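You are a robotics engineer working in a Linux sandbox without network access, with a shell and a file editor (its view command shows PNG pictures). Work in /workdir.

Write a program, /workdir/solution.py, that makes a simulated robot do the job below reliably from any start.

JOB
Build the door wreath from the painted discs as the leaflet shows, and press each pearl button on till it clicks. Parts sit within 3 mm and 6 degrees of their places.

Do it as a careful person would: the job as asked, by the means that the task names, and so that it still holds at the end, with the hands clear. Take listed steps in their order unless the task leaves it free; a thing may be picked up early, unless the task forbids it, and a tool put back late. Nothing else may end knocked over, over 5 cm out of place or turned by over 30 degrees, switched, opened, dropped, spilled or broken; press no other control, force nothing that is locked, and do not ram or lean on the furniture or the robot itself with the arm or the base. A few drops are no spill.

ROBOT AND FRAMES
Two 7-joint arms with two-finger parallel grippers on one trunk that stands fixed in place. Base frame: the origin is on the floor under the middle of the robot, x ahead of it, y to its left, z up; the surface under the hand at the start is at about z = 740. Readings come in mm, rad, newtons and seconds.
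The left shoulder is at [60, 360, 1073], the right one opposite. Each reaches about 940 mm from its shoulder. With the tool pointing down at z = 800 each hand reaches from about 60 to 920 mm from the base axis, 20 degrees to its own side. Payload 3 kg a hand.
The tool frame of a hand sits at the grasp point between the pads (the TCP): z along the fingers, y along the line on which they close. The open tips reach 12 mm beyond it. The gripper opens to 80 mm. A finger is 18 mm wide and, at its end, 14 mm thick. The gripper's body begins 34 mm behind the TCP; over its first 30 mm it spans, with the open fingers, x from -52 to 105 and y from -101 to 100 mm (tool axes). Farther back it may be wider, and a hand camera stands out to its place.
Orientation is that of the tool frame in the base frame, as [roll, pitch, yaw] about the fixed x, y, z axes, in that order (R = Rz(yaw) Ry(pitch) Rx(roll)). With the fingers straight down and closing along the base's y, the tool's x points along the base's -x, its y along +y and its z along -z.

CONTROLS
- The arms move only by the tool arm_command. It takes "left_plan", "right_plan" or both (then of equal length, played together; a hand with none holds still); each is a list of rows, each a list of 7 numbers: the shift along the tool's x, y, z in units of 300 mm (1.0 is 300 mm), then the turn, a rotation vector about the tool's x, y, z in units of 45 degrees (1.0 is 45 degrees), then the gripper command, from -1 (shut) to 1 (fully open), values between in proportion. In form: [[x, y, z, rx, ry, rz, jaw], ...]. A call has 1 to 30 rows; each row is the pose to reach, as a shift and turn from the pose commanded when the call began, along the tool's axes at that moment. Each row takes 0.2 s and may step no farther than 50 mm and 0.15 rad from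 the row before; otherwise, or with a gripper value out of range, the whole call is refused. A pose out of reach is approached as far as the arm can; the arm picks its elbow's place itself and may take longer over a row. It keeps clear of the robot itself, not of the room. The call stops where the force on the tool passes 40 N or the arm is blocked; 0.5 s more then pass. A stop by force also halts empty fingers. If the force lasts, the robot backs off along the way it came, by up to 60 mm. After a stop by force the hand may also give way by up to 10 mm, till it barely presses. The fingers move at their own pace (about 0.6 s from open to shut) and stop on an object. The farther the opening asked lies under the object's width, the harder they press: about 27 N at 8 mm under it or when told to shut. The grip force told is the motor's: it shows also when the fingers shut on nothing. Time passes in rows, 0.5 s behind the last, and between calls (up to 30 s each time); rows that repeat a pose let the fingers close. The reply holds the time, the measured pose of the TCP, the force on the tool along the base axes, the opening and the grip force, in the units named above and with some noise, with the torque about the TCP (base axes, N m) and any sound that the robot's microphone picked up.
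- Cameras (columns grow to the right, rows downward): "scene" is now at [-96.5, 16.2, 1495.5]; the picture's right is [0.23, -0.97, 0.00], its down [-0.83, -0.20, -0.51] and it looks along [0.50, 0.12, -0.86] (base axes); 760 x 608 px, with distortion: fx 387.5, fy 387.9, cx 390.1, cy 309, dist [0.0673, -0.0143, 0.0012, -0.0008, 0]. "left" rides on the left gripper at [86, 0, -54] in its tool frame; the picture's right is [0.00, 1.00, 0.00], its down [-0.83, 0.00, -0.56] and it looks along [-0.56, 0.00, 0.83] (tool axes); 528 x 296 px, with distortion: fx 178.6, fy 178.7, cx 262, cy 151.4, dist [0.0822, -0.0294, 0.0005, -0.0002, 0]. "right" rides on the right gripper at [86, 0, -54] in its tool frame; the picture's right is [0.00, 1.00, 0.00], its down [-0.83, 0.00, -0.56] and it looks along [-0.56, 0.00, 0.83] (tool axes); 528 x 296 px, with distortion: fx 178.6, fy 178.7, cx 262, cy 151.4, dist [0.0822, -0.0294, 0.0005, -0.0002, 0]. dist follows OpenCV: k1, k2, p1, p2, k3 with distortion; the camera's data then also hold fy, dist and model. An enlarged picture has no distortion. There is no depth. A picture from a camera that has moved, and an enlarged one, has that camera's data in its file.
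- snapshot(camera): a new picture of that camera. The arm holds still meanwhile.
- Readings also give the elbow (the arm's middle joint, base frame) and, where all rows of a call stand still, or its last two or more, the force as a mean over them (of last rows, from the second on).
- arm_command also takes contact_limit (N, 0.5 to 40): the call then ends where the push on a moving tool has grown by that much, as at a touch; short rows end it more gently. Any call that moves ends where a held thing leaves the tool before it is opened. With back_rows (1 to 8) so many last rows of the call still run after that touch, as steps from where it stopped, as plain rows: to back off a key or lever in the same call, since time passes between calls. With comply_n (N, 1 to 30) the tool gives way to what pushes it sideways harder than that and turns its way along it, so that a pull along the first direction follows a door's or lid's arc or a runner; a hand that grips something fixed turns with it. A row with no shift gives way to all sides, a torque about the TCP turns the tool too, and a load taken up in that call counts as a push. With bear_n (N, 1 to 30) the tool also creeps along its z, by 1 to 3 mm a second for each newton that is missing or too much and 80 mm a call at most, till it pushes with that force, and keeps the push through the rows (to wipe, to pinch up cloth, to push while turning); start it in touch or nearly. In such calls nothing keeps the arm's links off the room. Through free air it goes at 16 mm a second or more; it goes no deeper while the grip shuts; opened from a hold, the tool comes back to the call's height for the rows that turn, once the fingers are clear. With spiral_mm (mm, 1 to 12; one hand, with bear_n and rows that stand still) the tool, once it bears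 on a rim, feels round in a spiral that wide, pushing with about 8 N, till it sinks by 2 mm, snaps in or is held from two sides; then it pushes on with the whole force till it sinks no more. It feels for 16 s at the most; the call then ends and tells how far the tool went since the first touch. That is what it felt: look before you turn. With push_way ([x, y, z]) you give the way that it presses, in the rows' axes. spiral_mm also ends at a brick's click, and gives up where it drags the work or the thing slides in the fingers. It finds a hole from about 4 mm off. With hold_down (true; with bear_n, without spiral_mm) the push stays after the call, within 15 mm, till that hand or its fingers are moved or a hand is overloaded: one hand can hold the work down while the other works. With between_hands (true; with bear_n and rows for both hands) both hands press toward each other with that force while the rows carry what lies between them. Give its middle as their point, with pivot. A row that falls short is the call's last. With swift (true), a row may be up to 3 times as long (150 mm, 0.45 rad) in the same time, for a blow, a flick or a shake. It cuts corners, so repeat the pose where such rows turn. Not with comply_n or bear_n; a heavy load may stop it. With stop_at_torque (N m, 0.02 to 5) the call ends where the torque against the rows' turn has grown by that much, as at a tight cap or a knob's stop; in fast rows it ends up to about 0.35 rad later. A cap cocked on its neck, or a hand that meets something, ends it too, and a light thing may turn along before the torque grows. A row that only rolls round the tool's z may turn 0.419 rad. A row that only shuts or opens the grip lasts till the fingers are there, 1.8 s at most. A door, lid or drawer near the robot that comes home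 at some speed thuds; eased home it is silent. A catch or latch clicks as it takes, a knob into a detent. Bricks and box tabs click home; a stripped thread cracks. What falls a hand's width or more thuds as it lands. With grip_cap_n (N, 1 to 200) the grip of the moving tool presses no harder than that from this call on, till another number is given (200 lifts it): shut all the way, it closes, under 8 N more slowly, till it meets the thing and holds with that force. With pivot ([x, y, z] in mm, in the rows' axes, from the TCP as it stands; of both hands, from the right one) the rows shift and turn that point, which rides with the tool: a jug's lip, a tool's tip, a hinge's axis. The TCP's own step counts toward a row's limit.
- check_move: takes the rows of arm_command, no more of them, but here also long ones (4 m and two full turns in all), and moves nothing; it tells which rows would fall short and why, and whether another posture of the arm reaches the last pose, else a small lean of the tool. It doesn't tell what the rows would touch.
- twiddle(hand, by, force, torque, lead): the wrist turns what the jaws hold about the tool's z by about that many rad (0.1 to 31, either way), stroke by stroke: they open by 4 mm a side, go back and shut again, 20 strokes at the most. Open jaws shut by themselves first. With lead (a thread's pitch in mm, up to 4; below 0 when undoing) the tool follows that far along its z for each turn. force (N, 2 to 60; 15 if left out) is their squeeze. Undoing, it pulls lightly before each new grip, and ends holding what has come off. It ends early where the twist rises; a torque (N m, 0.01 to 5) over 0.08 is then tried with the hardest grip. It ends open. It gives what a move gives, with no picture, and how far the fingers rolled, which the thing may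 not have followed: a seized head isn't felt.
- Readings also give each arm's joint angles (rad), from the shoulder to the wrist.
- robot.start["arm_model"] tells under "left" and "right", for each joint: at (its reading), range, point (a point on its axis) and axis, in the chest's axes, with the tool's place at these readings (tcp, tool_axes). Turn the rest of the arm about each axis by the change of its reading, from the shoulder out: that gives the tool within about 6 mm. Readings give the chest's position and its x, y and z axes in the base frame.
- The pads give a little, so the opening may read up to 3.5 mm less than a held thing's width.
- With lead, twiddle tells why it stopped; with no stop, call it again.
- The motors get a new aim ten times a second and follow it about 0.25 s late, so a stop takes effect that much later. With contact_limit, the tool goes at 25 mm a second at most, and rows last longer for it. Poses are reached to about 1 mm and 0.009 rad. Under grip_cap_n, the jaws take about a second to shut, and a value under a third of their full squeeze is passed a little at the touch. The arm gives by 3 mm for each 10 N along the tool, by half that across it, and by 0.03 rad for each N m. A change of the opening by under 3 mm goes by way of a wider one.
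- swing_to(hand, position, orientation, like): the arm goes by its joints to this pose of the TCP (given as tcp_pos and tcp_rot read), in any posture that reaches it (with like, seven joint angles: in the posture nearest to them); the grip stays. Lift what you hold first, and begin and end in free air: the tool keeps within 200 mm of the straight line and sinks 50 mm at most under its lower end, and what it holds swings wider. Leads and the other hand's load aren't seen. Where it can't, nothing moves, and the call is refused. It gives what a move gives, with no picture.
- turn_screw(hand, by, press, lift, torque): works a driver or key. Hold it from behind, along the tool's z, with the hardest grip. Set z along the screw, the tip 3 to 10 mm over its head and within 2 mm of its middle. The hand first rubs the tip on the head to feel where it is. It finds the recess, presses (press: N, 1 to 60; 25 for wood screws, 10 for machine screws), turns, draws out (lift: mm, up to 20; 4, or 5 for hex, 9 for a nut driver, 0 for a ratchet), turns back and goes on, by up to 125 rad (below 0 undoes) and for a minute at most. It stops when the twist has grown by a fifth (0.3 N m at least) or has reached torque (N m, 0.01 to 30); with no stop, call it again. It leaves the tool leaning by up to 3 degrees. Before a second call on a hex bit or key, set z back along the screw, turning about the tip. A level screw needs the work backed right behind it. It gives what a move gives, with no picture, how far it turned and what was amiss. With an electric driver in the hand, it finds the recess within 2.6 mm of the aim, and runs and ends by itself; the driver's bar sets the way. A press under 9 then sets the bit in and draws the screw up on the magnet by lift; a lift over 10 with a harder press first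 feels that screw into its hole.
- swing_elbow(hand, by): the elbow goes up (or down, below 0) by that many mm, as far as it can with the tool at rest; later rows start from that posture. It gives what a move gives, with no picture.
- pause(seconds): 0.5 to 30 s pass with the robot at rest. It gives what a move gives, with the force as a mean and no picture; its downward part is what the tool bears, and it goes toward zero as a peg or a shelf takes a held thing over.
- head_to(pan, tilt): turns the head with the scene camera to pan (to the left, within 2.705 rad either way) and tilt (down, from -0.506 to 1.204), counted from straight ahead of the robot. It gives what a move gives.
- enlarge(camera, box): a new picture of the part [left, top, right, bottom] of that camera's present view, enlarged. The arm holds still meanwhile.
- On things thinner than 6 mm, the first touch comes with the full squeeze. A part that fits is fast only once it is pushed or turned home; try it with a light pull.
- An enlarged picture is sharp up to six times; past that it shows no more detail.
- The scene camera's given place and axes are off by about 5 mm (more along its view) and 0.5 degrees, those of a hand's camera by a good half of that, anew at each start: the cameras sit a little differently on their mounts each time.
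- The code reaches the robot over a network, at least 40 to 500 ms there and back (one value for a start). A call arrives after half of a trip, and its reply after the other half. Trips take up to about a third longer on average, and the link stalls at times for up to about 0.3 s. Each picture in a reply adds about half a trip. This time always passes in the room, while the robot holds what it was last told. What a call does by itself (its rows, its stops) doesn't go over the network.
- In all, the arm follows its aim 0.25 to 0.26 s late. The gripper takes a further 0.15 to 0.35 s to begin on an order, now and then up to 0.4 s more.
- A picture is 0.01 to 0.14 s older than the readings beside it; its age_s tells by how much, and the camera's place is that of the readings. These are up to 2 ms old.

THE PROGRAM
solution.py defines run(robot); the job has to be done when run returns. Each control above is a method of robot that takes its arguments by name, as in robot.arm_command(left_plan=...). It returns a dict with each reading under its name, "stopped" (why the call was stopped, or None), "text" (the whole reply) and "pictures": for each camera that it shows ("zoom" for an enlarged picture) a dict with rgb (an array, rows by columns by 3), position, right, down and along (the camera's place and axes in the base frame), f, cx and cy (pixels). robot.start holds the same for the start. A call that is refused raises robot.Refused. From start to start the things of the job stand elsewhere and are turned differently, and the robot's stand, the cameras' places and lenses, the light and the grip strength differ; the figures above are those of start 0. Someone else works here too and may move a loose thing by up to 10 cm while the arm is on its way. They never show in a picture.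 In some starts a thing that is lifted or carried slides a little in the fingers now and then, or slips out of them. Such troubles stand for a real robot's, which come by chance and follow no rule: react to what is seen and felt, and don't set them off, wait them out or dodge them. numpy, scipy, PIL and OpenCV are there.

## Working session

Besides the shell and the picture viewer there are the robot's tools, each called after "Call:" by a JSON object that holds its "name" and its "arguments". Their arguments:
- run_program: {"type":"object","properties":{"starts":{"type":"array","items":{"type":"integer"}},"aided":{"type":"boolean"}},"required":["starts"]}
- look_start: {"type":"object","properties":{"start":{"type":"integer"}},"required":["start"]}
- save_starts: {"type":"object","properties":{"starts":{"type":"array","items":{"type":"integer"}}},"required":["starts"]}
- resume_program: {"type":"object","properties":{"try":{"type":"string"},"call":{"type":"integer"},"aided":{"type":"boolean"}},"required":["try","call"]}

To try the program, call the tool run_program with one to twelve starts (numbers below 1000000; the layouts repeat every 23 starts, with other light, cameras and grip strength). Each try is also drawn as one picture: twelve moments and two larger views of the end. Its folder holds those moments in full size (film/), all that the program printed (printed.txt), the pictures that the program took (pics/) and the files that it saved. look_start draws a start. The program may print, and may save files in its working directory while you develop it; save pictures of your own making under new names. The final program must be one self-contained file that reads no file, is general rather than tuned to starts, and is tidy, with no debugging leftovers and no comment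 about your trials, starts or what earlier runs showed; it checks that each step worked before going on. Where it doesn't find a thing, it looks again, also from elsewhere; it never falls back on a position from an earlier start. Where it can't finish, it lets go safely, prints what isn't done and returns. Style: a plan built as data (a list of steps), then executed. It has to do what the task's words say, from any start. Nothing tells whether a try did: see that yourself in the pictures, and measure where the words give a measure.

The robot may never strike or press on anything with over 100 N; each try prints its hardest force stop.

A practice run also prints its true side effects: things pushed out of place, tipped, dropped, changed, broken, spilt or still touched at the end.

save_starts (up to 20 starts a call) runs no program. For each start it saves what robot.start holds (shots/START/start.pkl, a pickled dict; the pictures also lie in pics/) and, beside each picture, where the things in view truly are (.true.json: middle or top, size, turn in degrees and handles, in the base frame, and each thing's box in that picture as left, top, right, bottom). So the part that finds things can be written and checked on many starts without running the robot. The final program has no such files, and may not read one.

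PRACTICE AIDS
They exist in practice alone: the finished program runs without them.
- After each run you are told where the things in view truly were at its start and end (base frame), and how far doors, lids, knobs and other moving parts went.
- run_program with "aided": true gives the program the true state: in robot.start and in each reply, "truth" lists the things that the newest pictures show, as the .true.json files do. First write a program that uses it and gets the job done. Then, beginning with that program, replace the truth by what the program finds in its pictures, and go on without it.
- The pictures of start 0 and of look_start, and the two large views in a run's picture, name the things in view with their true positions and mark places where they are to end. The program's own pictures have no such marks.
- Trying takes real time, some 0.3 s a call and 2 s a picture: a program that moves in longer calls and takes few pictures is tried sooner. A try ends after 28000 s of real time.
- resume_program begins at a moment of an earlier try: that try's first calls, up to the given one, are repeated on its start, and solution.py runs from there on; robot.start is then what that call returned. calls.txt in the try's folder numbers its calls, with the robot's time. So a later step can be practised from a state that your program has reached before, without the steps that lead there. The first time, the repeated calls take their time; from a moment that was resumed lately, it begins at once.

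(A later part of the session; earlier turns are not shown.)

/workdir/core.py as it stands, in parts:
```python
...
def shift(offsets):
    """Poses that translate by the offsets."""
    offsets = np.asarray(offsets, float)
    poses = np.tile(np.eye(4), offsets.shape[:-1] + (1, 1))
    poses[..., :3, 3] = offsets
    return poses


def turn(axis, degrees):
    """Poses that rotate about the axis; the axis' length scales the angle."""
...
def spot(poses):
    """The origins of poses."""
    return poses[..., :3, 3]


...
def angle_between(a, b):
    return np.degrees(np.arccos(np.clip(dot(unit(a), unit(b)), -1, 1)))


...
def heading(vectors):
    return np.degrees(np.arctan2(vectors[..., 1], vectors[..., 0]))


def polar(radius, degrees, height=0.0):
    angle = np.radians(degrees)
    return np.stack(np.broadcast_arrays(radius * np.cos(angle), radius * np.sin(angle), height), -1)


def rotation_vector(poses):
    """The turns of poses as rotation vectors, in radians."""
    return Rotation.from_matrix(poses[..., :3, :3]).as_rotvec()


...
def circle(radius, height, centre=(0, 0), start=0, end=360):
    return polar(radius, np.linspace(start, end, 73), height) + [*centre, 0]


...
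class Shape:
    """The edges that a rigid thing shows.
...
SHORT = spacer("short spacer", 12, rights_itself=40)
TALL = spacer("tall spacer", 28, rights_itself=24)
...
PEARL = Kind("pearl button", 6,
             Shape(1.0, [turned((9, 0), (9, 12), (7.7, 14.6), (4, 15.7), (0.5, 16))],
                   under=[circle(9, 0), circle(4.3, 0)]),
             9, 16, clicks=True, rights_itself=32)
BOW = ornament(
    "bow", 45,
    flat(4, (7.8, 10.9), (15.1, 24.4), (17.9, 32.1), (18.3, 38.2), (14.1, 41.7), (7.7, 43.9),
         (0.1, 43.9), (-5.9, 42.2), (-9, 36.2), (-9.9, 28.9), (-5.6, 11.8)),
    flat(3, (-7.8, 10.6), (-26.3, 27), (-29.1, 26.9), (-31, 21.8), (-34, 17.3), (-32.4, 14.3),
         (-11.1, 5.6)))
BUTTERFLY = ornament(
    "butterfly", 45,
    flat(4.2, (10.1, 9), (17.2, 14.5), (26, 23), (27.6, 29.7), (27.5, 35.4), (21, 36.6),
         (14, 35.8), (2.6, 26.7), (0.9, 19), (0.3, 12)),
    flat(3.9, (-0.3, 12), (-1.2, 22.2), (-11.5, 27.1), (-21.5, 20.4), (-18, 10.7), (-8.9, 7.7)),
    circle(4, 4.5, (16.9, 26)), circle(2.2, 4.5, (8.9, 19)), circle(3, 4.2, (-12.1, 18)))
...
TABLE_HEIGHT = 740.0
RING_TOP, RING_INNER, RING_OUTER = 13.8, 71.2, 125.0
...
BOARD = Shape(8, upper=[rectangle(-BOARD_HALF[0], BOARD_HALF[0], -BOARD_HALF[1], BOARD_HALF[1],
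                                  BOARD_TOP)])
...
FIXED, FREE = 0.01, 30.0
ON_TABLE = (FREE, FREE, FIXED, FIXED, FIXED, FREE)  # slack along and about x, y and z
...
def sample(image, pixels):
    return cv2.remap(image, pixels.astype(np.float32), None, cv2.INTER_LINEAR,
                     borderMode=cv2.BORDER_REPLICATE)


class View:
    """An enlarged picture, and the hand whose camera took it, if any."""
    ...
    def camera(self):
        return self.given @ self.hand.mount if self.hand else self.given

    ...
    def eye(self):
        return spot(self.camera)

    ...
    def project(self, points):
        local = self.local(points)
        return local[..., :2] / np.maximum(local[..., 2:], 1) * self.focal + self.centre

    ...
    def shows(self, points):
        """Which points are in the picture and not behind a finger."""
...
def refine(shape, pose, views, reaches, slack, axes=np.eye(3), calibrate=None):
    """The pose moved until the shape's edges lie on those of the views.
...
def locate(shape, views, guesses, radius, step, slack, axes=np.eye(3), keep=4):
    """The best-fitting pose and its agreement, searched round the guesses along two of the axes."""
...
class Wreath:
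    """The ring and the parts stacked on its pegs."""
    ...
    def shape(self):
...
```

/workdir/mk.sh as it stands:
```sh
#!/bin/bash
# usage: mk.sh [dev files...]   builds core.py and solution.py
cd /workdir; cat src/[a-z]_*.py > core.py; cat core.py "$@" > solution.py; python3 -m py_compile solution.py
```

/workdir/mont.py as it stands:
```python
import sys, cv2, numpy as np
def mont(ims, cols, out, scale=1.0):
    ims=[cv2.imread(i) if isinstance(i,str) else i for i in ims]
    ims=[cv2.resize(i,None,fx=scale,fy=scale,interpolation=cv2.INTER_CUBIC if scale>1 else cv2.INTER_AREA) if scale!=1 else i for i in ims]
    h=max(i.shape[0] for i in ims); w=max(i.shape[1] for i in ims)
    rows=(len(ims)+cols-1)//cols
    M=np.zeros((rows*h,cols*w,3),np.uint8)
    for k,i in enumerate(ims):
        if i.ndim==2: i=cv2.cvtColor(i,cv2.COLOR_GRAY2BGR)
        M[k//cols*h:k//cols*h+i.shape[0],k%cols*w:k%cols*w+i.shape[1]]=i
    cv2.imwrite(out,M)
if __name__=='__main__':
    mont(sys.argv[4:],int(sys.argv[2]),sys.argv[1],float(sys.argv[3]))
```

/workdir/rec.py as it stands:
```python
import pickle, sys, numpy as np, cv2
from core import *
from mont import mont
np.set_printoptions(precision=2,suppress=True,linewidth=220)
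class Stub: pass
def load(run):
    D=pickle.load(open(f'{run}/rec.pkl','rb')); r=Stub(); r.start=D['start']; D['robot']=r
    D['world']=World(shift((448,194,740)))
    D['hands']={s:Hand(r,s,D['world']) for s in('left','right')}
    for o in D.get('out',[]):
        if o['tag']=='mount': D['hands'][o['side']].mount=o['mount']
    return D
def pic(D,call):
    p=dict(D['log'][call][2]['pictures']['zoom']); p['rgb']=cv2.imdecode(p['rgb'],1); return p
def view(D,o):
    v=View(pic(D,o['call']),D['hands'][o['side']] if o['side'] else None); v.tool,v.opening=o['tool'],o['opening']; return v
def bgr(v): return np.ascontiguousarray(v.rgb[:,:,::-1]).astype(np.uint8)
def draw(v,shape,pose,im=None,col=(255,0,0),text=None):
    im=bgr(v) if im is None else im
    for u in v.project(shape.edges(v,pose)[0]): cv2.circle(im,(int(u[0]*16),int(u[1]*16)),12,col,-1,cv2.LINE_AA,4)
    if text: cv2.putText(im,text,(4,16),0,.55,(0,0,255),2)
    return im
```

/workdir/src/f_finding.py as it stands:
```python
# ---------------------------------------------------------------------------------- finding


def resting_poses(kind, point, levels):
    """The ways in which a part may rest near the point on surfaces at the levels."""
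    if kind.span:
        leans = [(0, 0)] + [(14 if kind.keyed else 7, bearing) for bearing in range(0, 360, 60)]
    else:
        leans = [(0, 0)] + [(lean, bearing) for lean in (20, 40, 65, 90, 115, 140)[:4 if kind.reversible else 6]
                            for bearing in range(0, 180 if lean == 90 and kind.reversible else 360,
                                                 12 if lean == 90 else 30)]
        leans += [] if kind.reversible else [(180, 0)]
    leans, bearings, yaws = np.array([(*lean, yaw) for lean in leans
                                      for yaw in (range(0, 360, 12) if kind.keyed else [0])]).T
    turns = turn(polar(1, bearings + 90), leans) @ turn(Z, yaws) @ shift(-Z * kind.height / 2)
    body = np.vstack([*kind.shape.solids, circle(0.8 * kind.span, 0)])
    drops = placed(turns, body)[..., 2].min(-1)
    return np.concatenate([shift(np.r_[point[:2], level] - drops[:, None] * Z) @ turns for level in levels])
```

View /workdir/v/a.png

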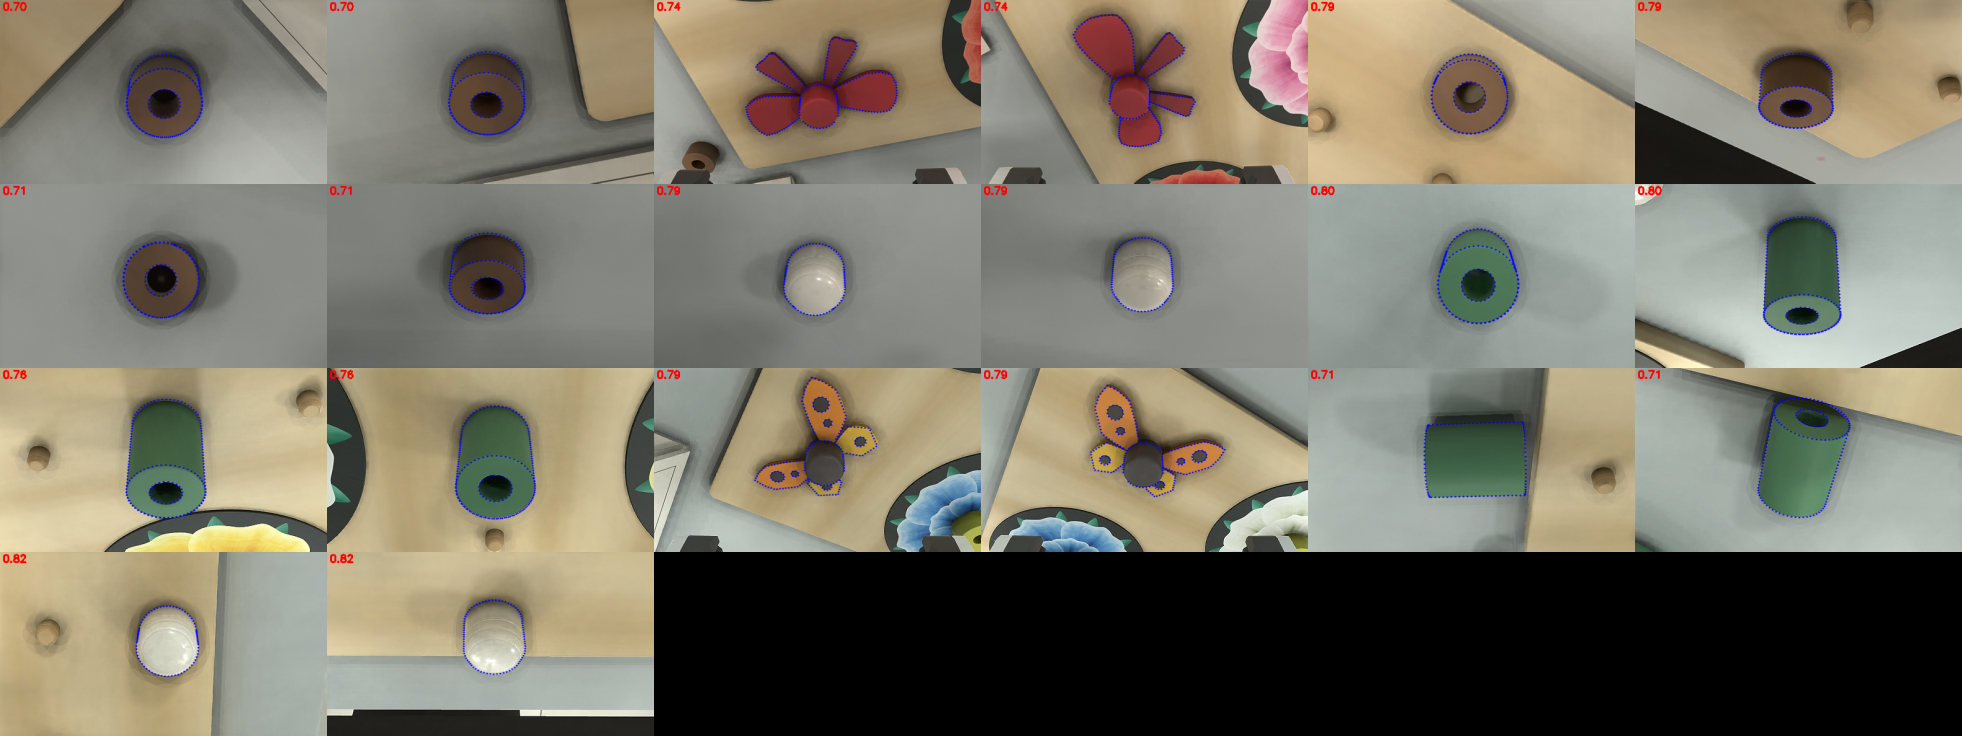

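```bash
cd /workdir && cat >> src/f_finding.py <<'EOF'
def hues(rgb):
    """Redness and blueness: the logarithms of red and of blue over green."""
    return np.log((rgb[..., 0] + 8) / (rgb[..., 1] + 8)), np.log((rgb[..., 2] + 8) / (rgb[..., 1] + 8))


def coloured(kind, red, blue):
    """Whether hues suit the paint of a small part."""
    return {SHORT: (red > 0.12) & (red < 0.55) & (blue < -0.08) & (blue > -0.5),
            TALL: (red < -0.18) & (blue < -0.12),
            PEARL: (abs(red) < 0.2) & (blue > -0.35) & (blue < 0.12),
            BOW: (red > 0.55) & (blue > -0.2) & (blue < 0.25),
            BUTTERFLY: (red > 0.25) & (blue < -0.55)}[kind]


class Overhead:
    """A view redrawn as seen from straight above, on a grid of cells just over the table."""

    def __init__(self, view, centre, half, cell, slant=55):
        self.cell = cell
        xs, ys = (np.arange(-h, h, cell) + c for c, h in zip(centre, half))
        self.points = np.stack(np.broadcast_arrays(xs[:, None], ys, TABLE_HEIGHT + 13), -1)
        self.rgb = sample(cv2.GaussianBlur(view.rgb, (0, 0), 0.6), view.project(self.points))
        self.seen = view.shows(self.points) & (angle_between(view.eye - self.points, Z) < slant)
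        self.red, self.blue = hues(self.rgb)
        grey = self.seen & (abs(self.red) < 0.2) & (abs(self.blue) < 0.2) & (self.rgb[..., 1] > 70)
        if grey.any():
            self.red -= np.median(self.red[grey]) + 0.03
            self.blue -= np.median(self.blue[grey])
        self.light = np.log(self.rgb.max(-1) + 8)

    def mean(self, image, inner, outer):
        """The image's mean over a ring round each cell."""
        marks = np.arange(-(outer // self.cell), outer // self.cell + 1) * self.cell
        radii = np.hypot(marks[:, None], marks)
        ring = ((radii >= inner) & (radii <= outer)).astype(np.float32)
        return cv2.filter2D(image.astype(np.float32), -1, ring / ring.sum())

    def peaks(self, response, least, apart):
        """The strongest places of a response, with their strengths."""
        response = np.where(self.seen, response, 0).astype(np.float32)
        found = []
        while response.max() > least and len(found) < 12:
            cell = np.unravel_index(response.argmax(), response.shape)
            found.append((self.points[cell], response[cell]))
            cv2.circle(response, (int(cell[1]), int(cell[0])), int(apart / self.cell), 0, -1)
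        return found

    def rings(self):
        green = coloured(TALL, self.red, self.blue) & self.seen
        return self.peaks(self.mean(green, RING_INNER + 5, RING_OUTER - 5) - self.mean(green, 0, RING_INNER - 15)
                          - self.mean(green, RING_OUTER + 10, RING_OUTER + 25), 0.3, 200)

    def discs(self):
        """Places that have a disc's black rim round them."""
        rim = self.mean(self.light, 53, 59)
        return self.peaks(np.minimum(self.mean(self.light, 20, 45), self.mean(self.light, 63, 70)) - rim, 0.3, 70)

    def blobs(self, kind):
        """Places with a patch of the kind's colour and size."""
        if kind is PEARL:
            pale = np.log(self.rgb[..., 2] + 8)
            soft, step = self.mean(pale, 0, 3), 13 / self.cell
            around = [np.roll(soft, np.round(offset[:2]).astype(int), (0, 1))
                      for offset in polar(step, np.arange(0, 360, 30))]
            rise = self.mean(pale, 0, 5) - np.sort(around, axis=0)[-3]
            return self.peaks(rise * (self.mean(coloured(kind, self.red, self.blue), 0, 5) > 0.6), 0.04, 15)
        paint = coloured(kind, self.red, self.blue) & self.seen
        if kind.span:
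            return self.peaks(self.mean(paint, 0, 38) - self.mean(paint, 48, 56), 0.06, 70)
        if kind is SHORT:
            paint &= self.light < self.mean(self.light, 16, 35) - 0.15
        return self.peaks(self.mean(paint, 0, 11) - 0.7 * self.mean(paint, 22, 28), 0.3, 20)


EOF
./mk.sh; cat > t2.py <<'EOF'
from rec import *
import time
ims=[]
for run in sys.argv[2:]:
  D=load(run)
  ring=[t for t in D['truth'].values() if 'ring' in t['name']][0]['centre']
  for o in D['out']:
    if o['tag'] in sys.argv[1].split(','):
        v=view(D,o); t0=time.time(); O=Overhead(v,np.array(ring[:2])+[60,0],(290,640),1.5 if o['tag']!='scene' else 2.5,55 if v.hand else 70); im=bgr(v)
        for nm,col,f in [('R',(0,0,0),O.rings()),('D',(255,0,255),O.discs()),('s',(0,0,255),O.blobs(SHORT)),('t',(0,255,0),O.blobs(TALL)),('p',(255,0,0),O.blobs(PEARL)),('bow',(255,255,0),O.blobs(BOW)),('fly',(255,128,0),O.blobs(BUTTERFLY))]:
            for p,s in f:
                u=v.project(p).astype(int); cv2.circle(im,tuple(u),3,col,-1); cv2.putText(im,'%s%.0f'%(nm,s*100),tuple(u+[4,-4]),0,.4,col,1)
        ims.append(im)
print(time.time()-t0)
mont(ims,3,'v/a.png',1.2 if ims[0].shape[0]<400 else .85)
EOF
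python3 t2.py scene,scenezoom runs/008_start0; cp v/a.png v/b.png;python3 t2.py wide runs/008_start0
```

```text
0.3155031204223633
0.47707200050354004
```

View /workdir/v/a.png

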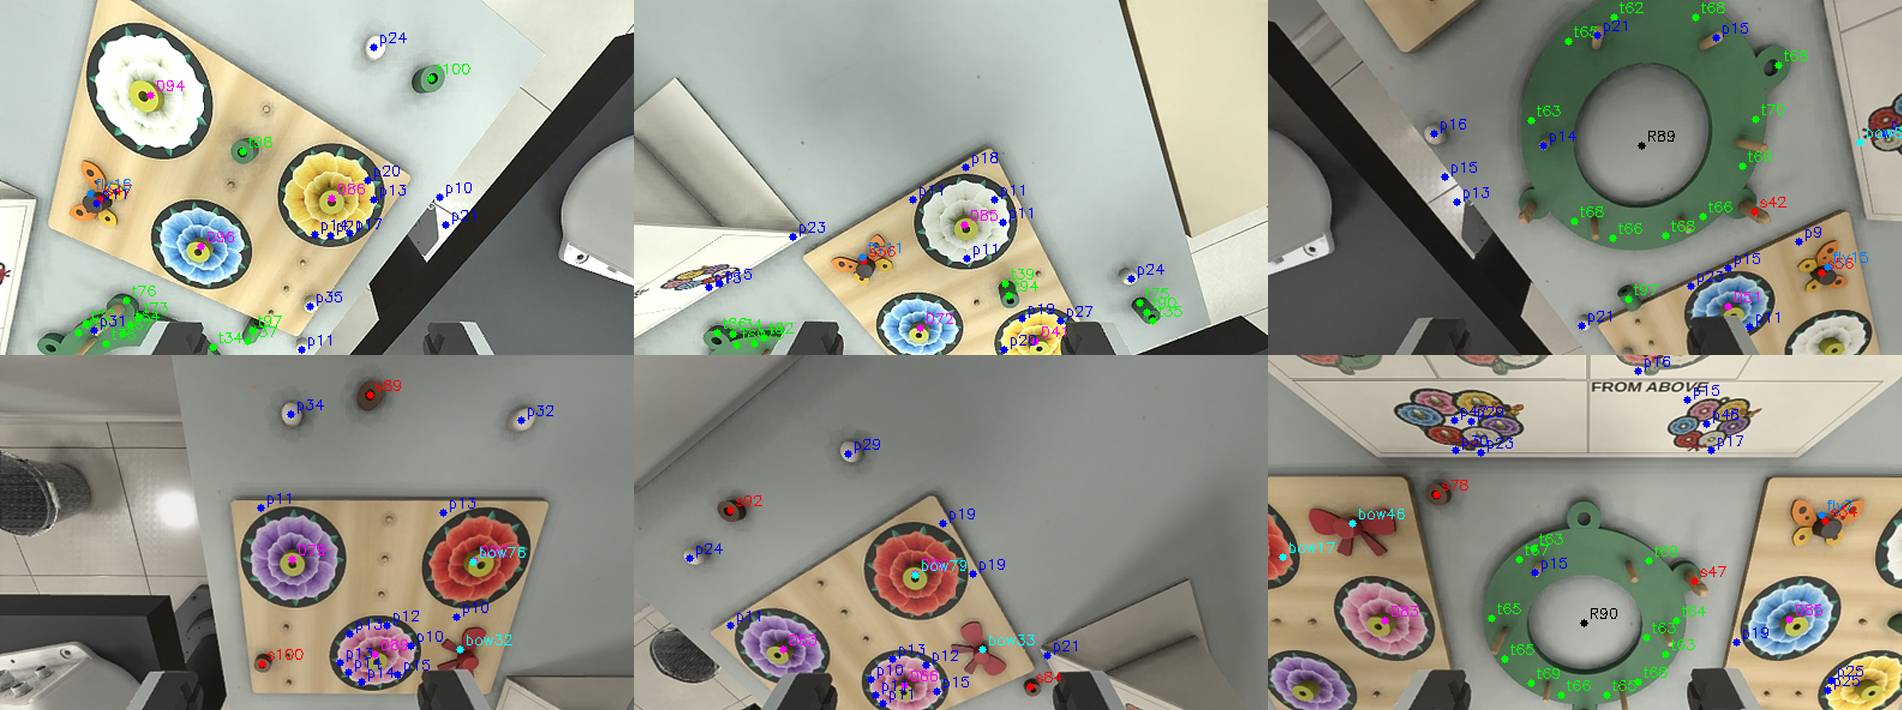

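View /workdir/v/b.png

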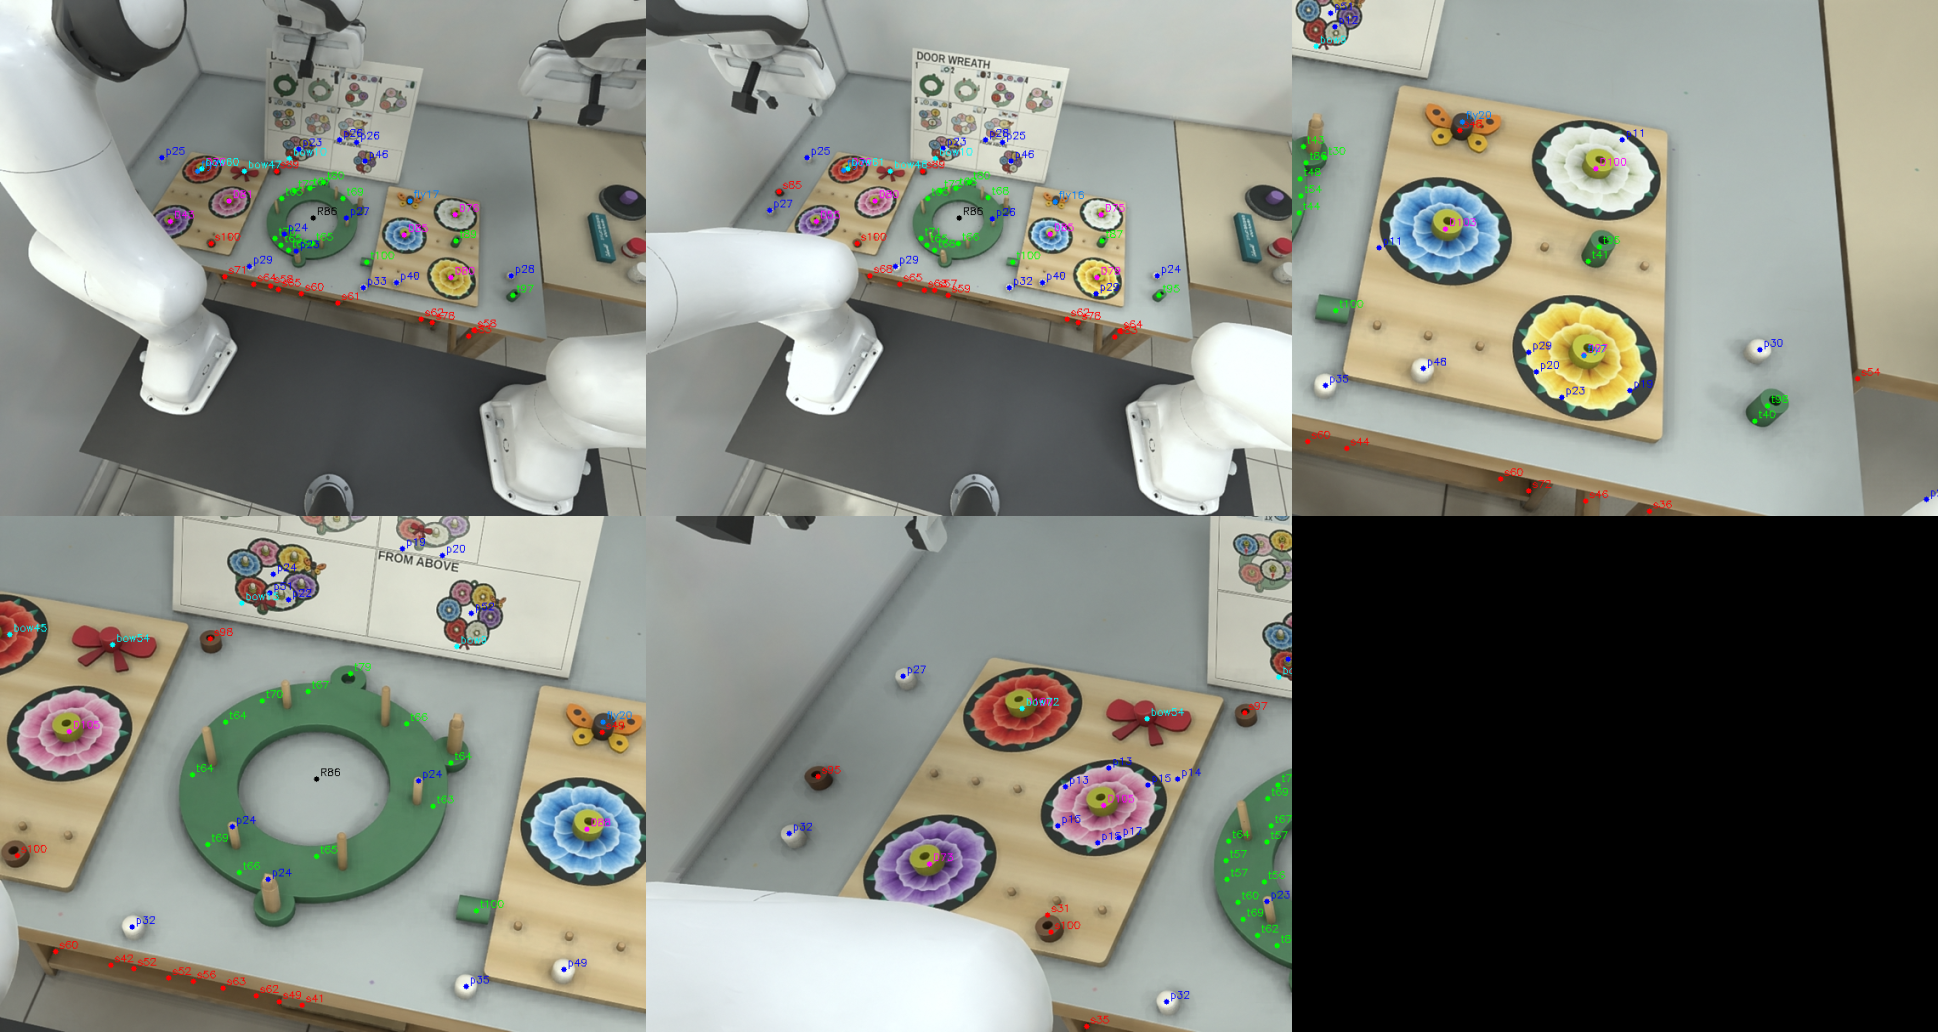

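```bash
cd /workdir && cat > t3.py <<'EOF'
from rec import *
D=load('runs/008_start0')
class Head: mount=np.eye(4); pose=None; opening=None
V=[view(D,o) for o in D['out'] if o['tag'].startswith('scene')]
W=[view(D,o) for o in D['out'] if o['tag']=='wide']
head=Head()
View_shows=View.shows
def shows(s,p):
    h=s.hand
    if h is head:
        px=s.project(p); return ((px>2)&(px<s.size-3)).all(-1)
    return View_shows(s,p)
View.shows=shows
for v in V: v.hand=head
offs=[np.array(c) for c in [(456,440,749),(456,-60,749)]]
sh=Shape(2.5,[],[l+o for o in offs for l in PINK.shape.upper])
pose,fit=locate(sh,V[2:],[np.eye(4)],30,2,ON_TABLE); print(spot(pose),fit)
head.mount=shift(-spot(pose)@V[1].camera[:3,:3])
refine(sh,np.eye(4),V[2:],(5,4,3,2,1,1),[FIXED]*6,calibrate=head); print(spot(head.mount),np.degrees(rotation_vector(head.mount)))
for c in [(559,570,749),(353,570,749),(559,-190,749),(353,-190,749)]:
    pose,fit=locate(PINK.shape,V[2:],[shift(c)],10,2,ON_TABLE); print(spot(pose)-c,fit)
wr=Wreath(shift((448,194,740)))
for vs in (V[2:],W[2:]):
    pose,fit=locate(wr.shape(),vs,wr.pose@turn(Z,np.arange(0,360,4)),20,4,ON_TABLE); print('ring',spot(pose),heading(pose[:3,0]),fit)
ims=[draw(v,wr.shape(),pose) for v in (W[2],W[5])]
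for y in(505,-125):
  for vs in (V[2:],W):
    pose,fit=locate(BOARD,vs,shift((456,y,740))@turn(Z,np.arange(-9,10,3)),40,4,ON_TABLE); print('board',spot(pose),heading(pose[:3,0]),fit)
def ortho(v,P):
    return np.ascontiguousarray(sample(v.rgb,v.project(P))[:,:,::-1]).astype(np.uint8)
def mark(im,xs,ys,st):
    for i,x in enumerate(xs):
        if x%st==0:
            cv2.putText(im,str(int(x)),(0,i+4),0,.35,(255,0,0),1)
            for j,y in enumerate(ys):
                if y%st==0: im[i,j]=(255,0,0); cv2.putText(im,str(int(y)),(j-12,10),0,.35,(255,0,0),1)
    return im
xs=np.arange(1100,180,-1.);ys=np.arange(860,-480,-1.)
a=mark(ortho(V[1],np.stack(np.broadcast_arrays(xs[:,None],ys,740),-1)),xs,ys,50)
cv2.imwrite('v/a.png',a)
out=[]
for v in (V[1],V[3],W[5],W[1]):
    us=np.arange(330,-10,-.5);ys=np.arange(420,-40,-.5)
    P=np.stack(np.broadcast_arrays(640+us[:,None]*np.sin(np.radians(25)),ys,741+us[:,None]*np.cos(np.radians(25))),-1)
    out.append(mark(ortho(v,P),us,ys,20))
mont(out+ims,2,'v/b.png')
EOF
python3 t3.py
```

```text
[10.96  7.71 -0.  ] 0.8898113880383933
[ 2.53  4.84 -9.08] [-0.37  0.18  0.18]
[-0.17 -0.1  -0.  ] 0.8758693886045192
[ 0.03  0.11 -0.  ] 0.769221684013648
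[-0.01  0.03 -0.  ] 0.8990424777430297
[ 0.06 -0.08  0.  ] 0.8672179927426447
ring [448.04 193.97 740.  ] -0.0014394617394806962 0.7949931360300921
ring [447.93 194.17 739.99] -0.06984784102282907 0.6832234415527162
board [455.34 505.43 740.  ] 0.0001939452852208064 0.7156877620319346
board [456.01 504.65 740.  ] 0.058725363872238784 0.6848721505464704
board [ 456.06 -125.57  740.  ] 0.006923724325170199 0.7818529939993782
board [ 454.75 -124.38  740.  ] -0.4015375233020355 0.6326234370718087
```

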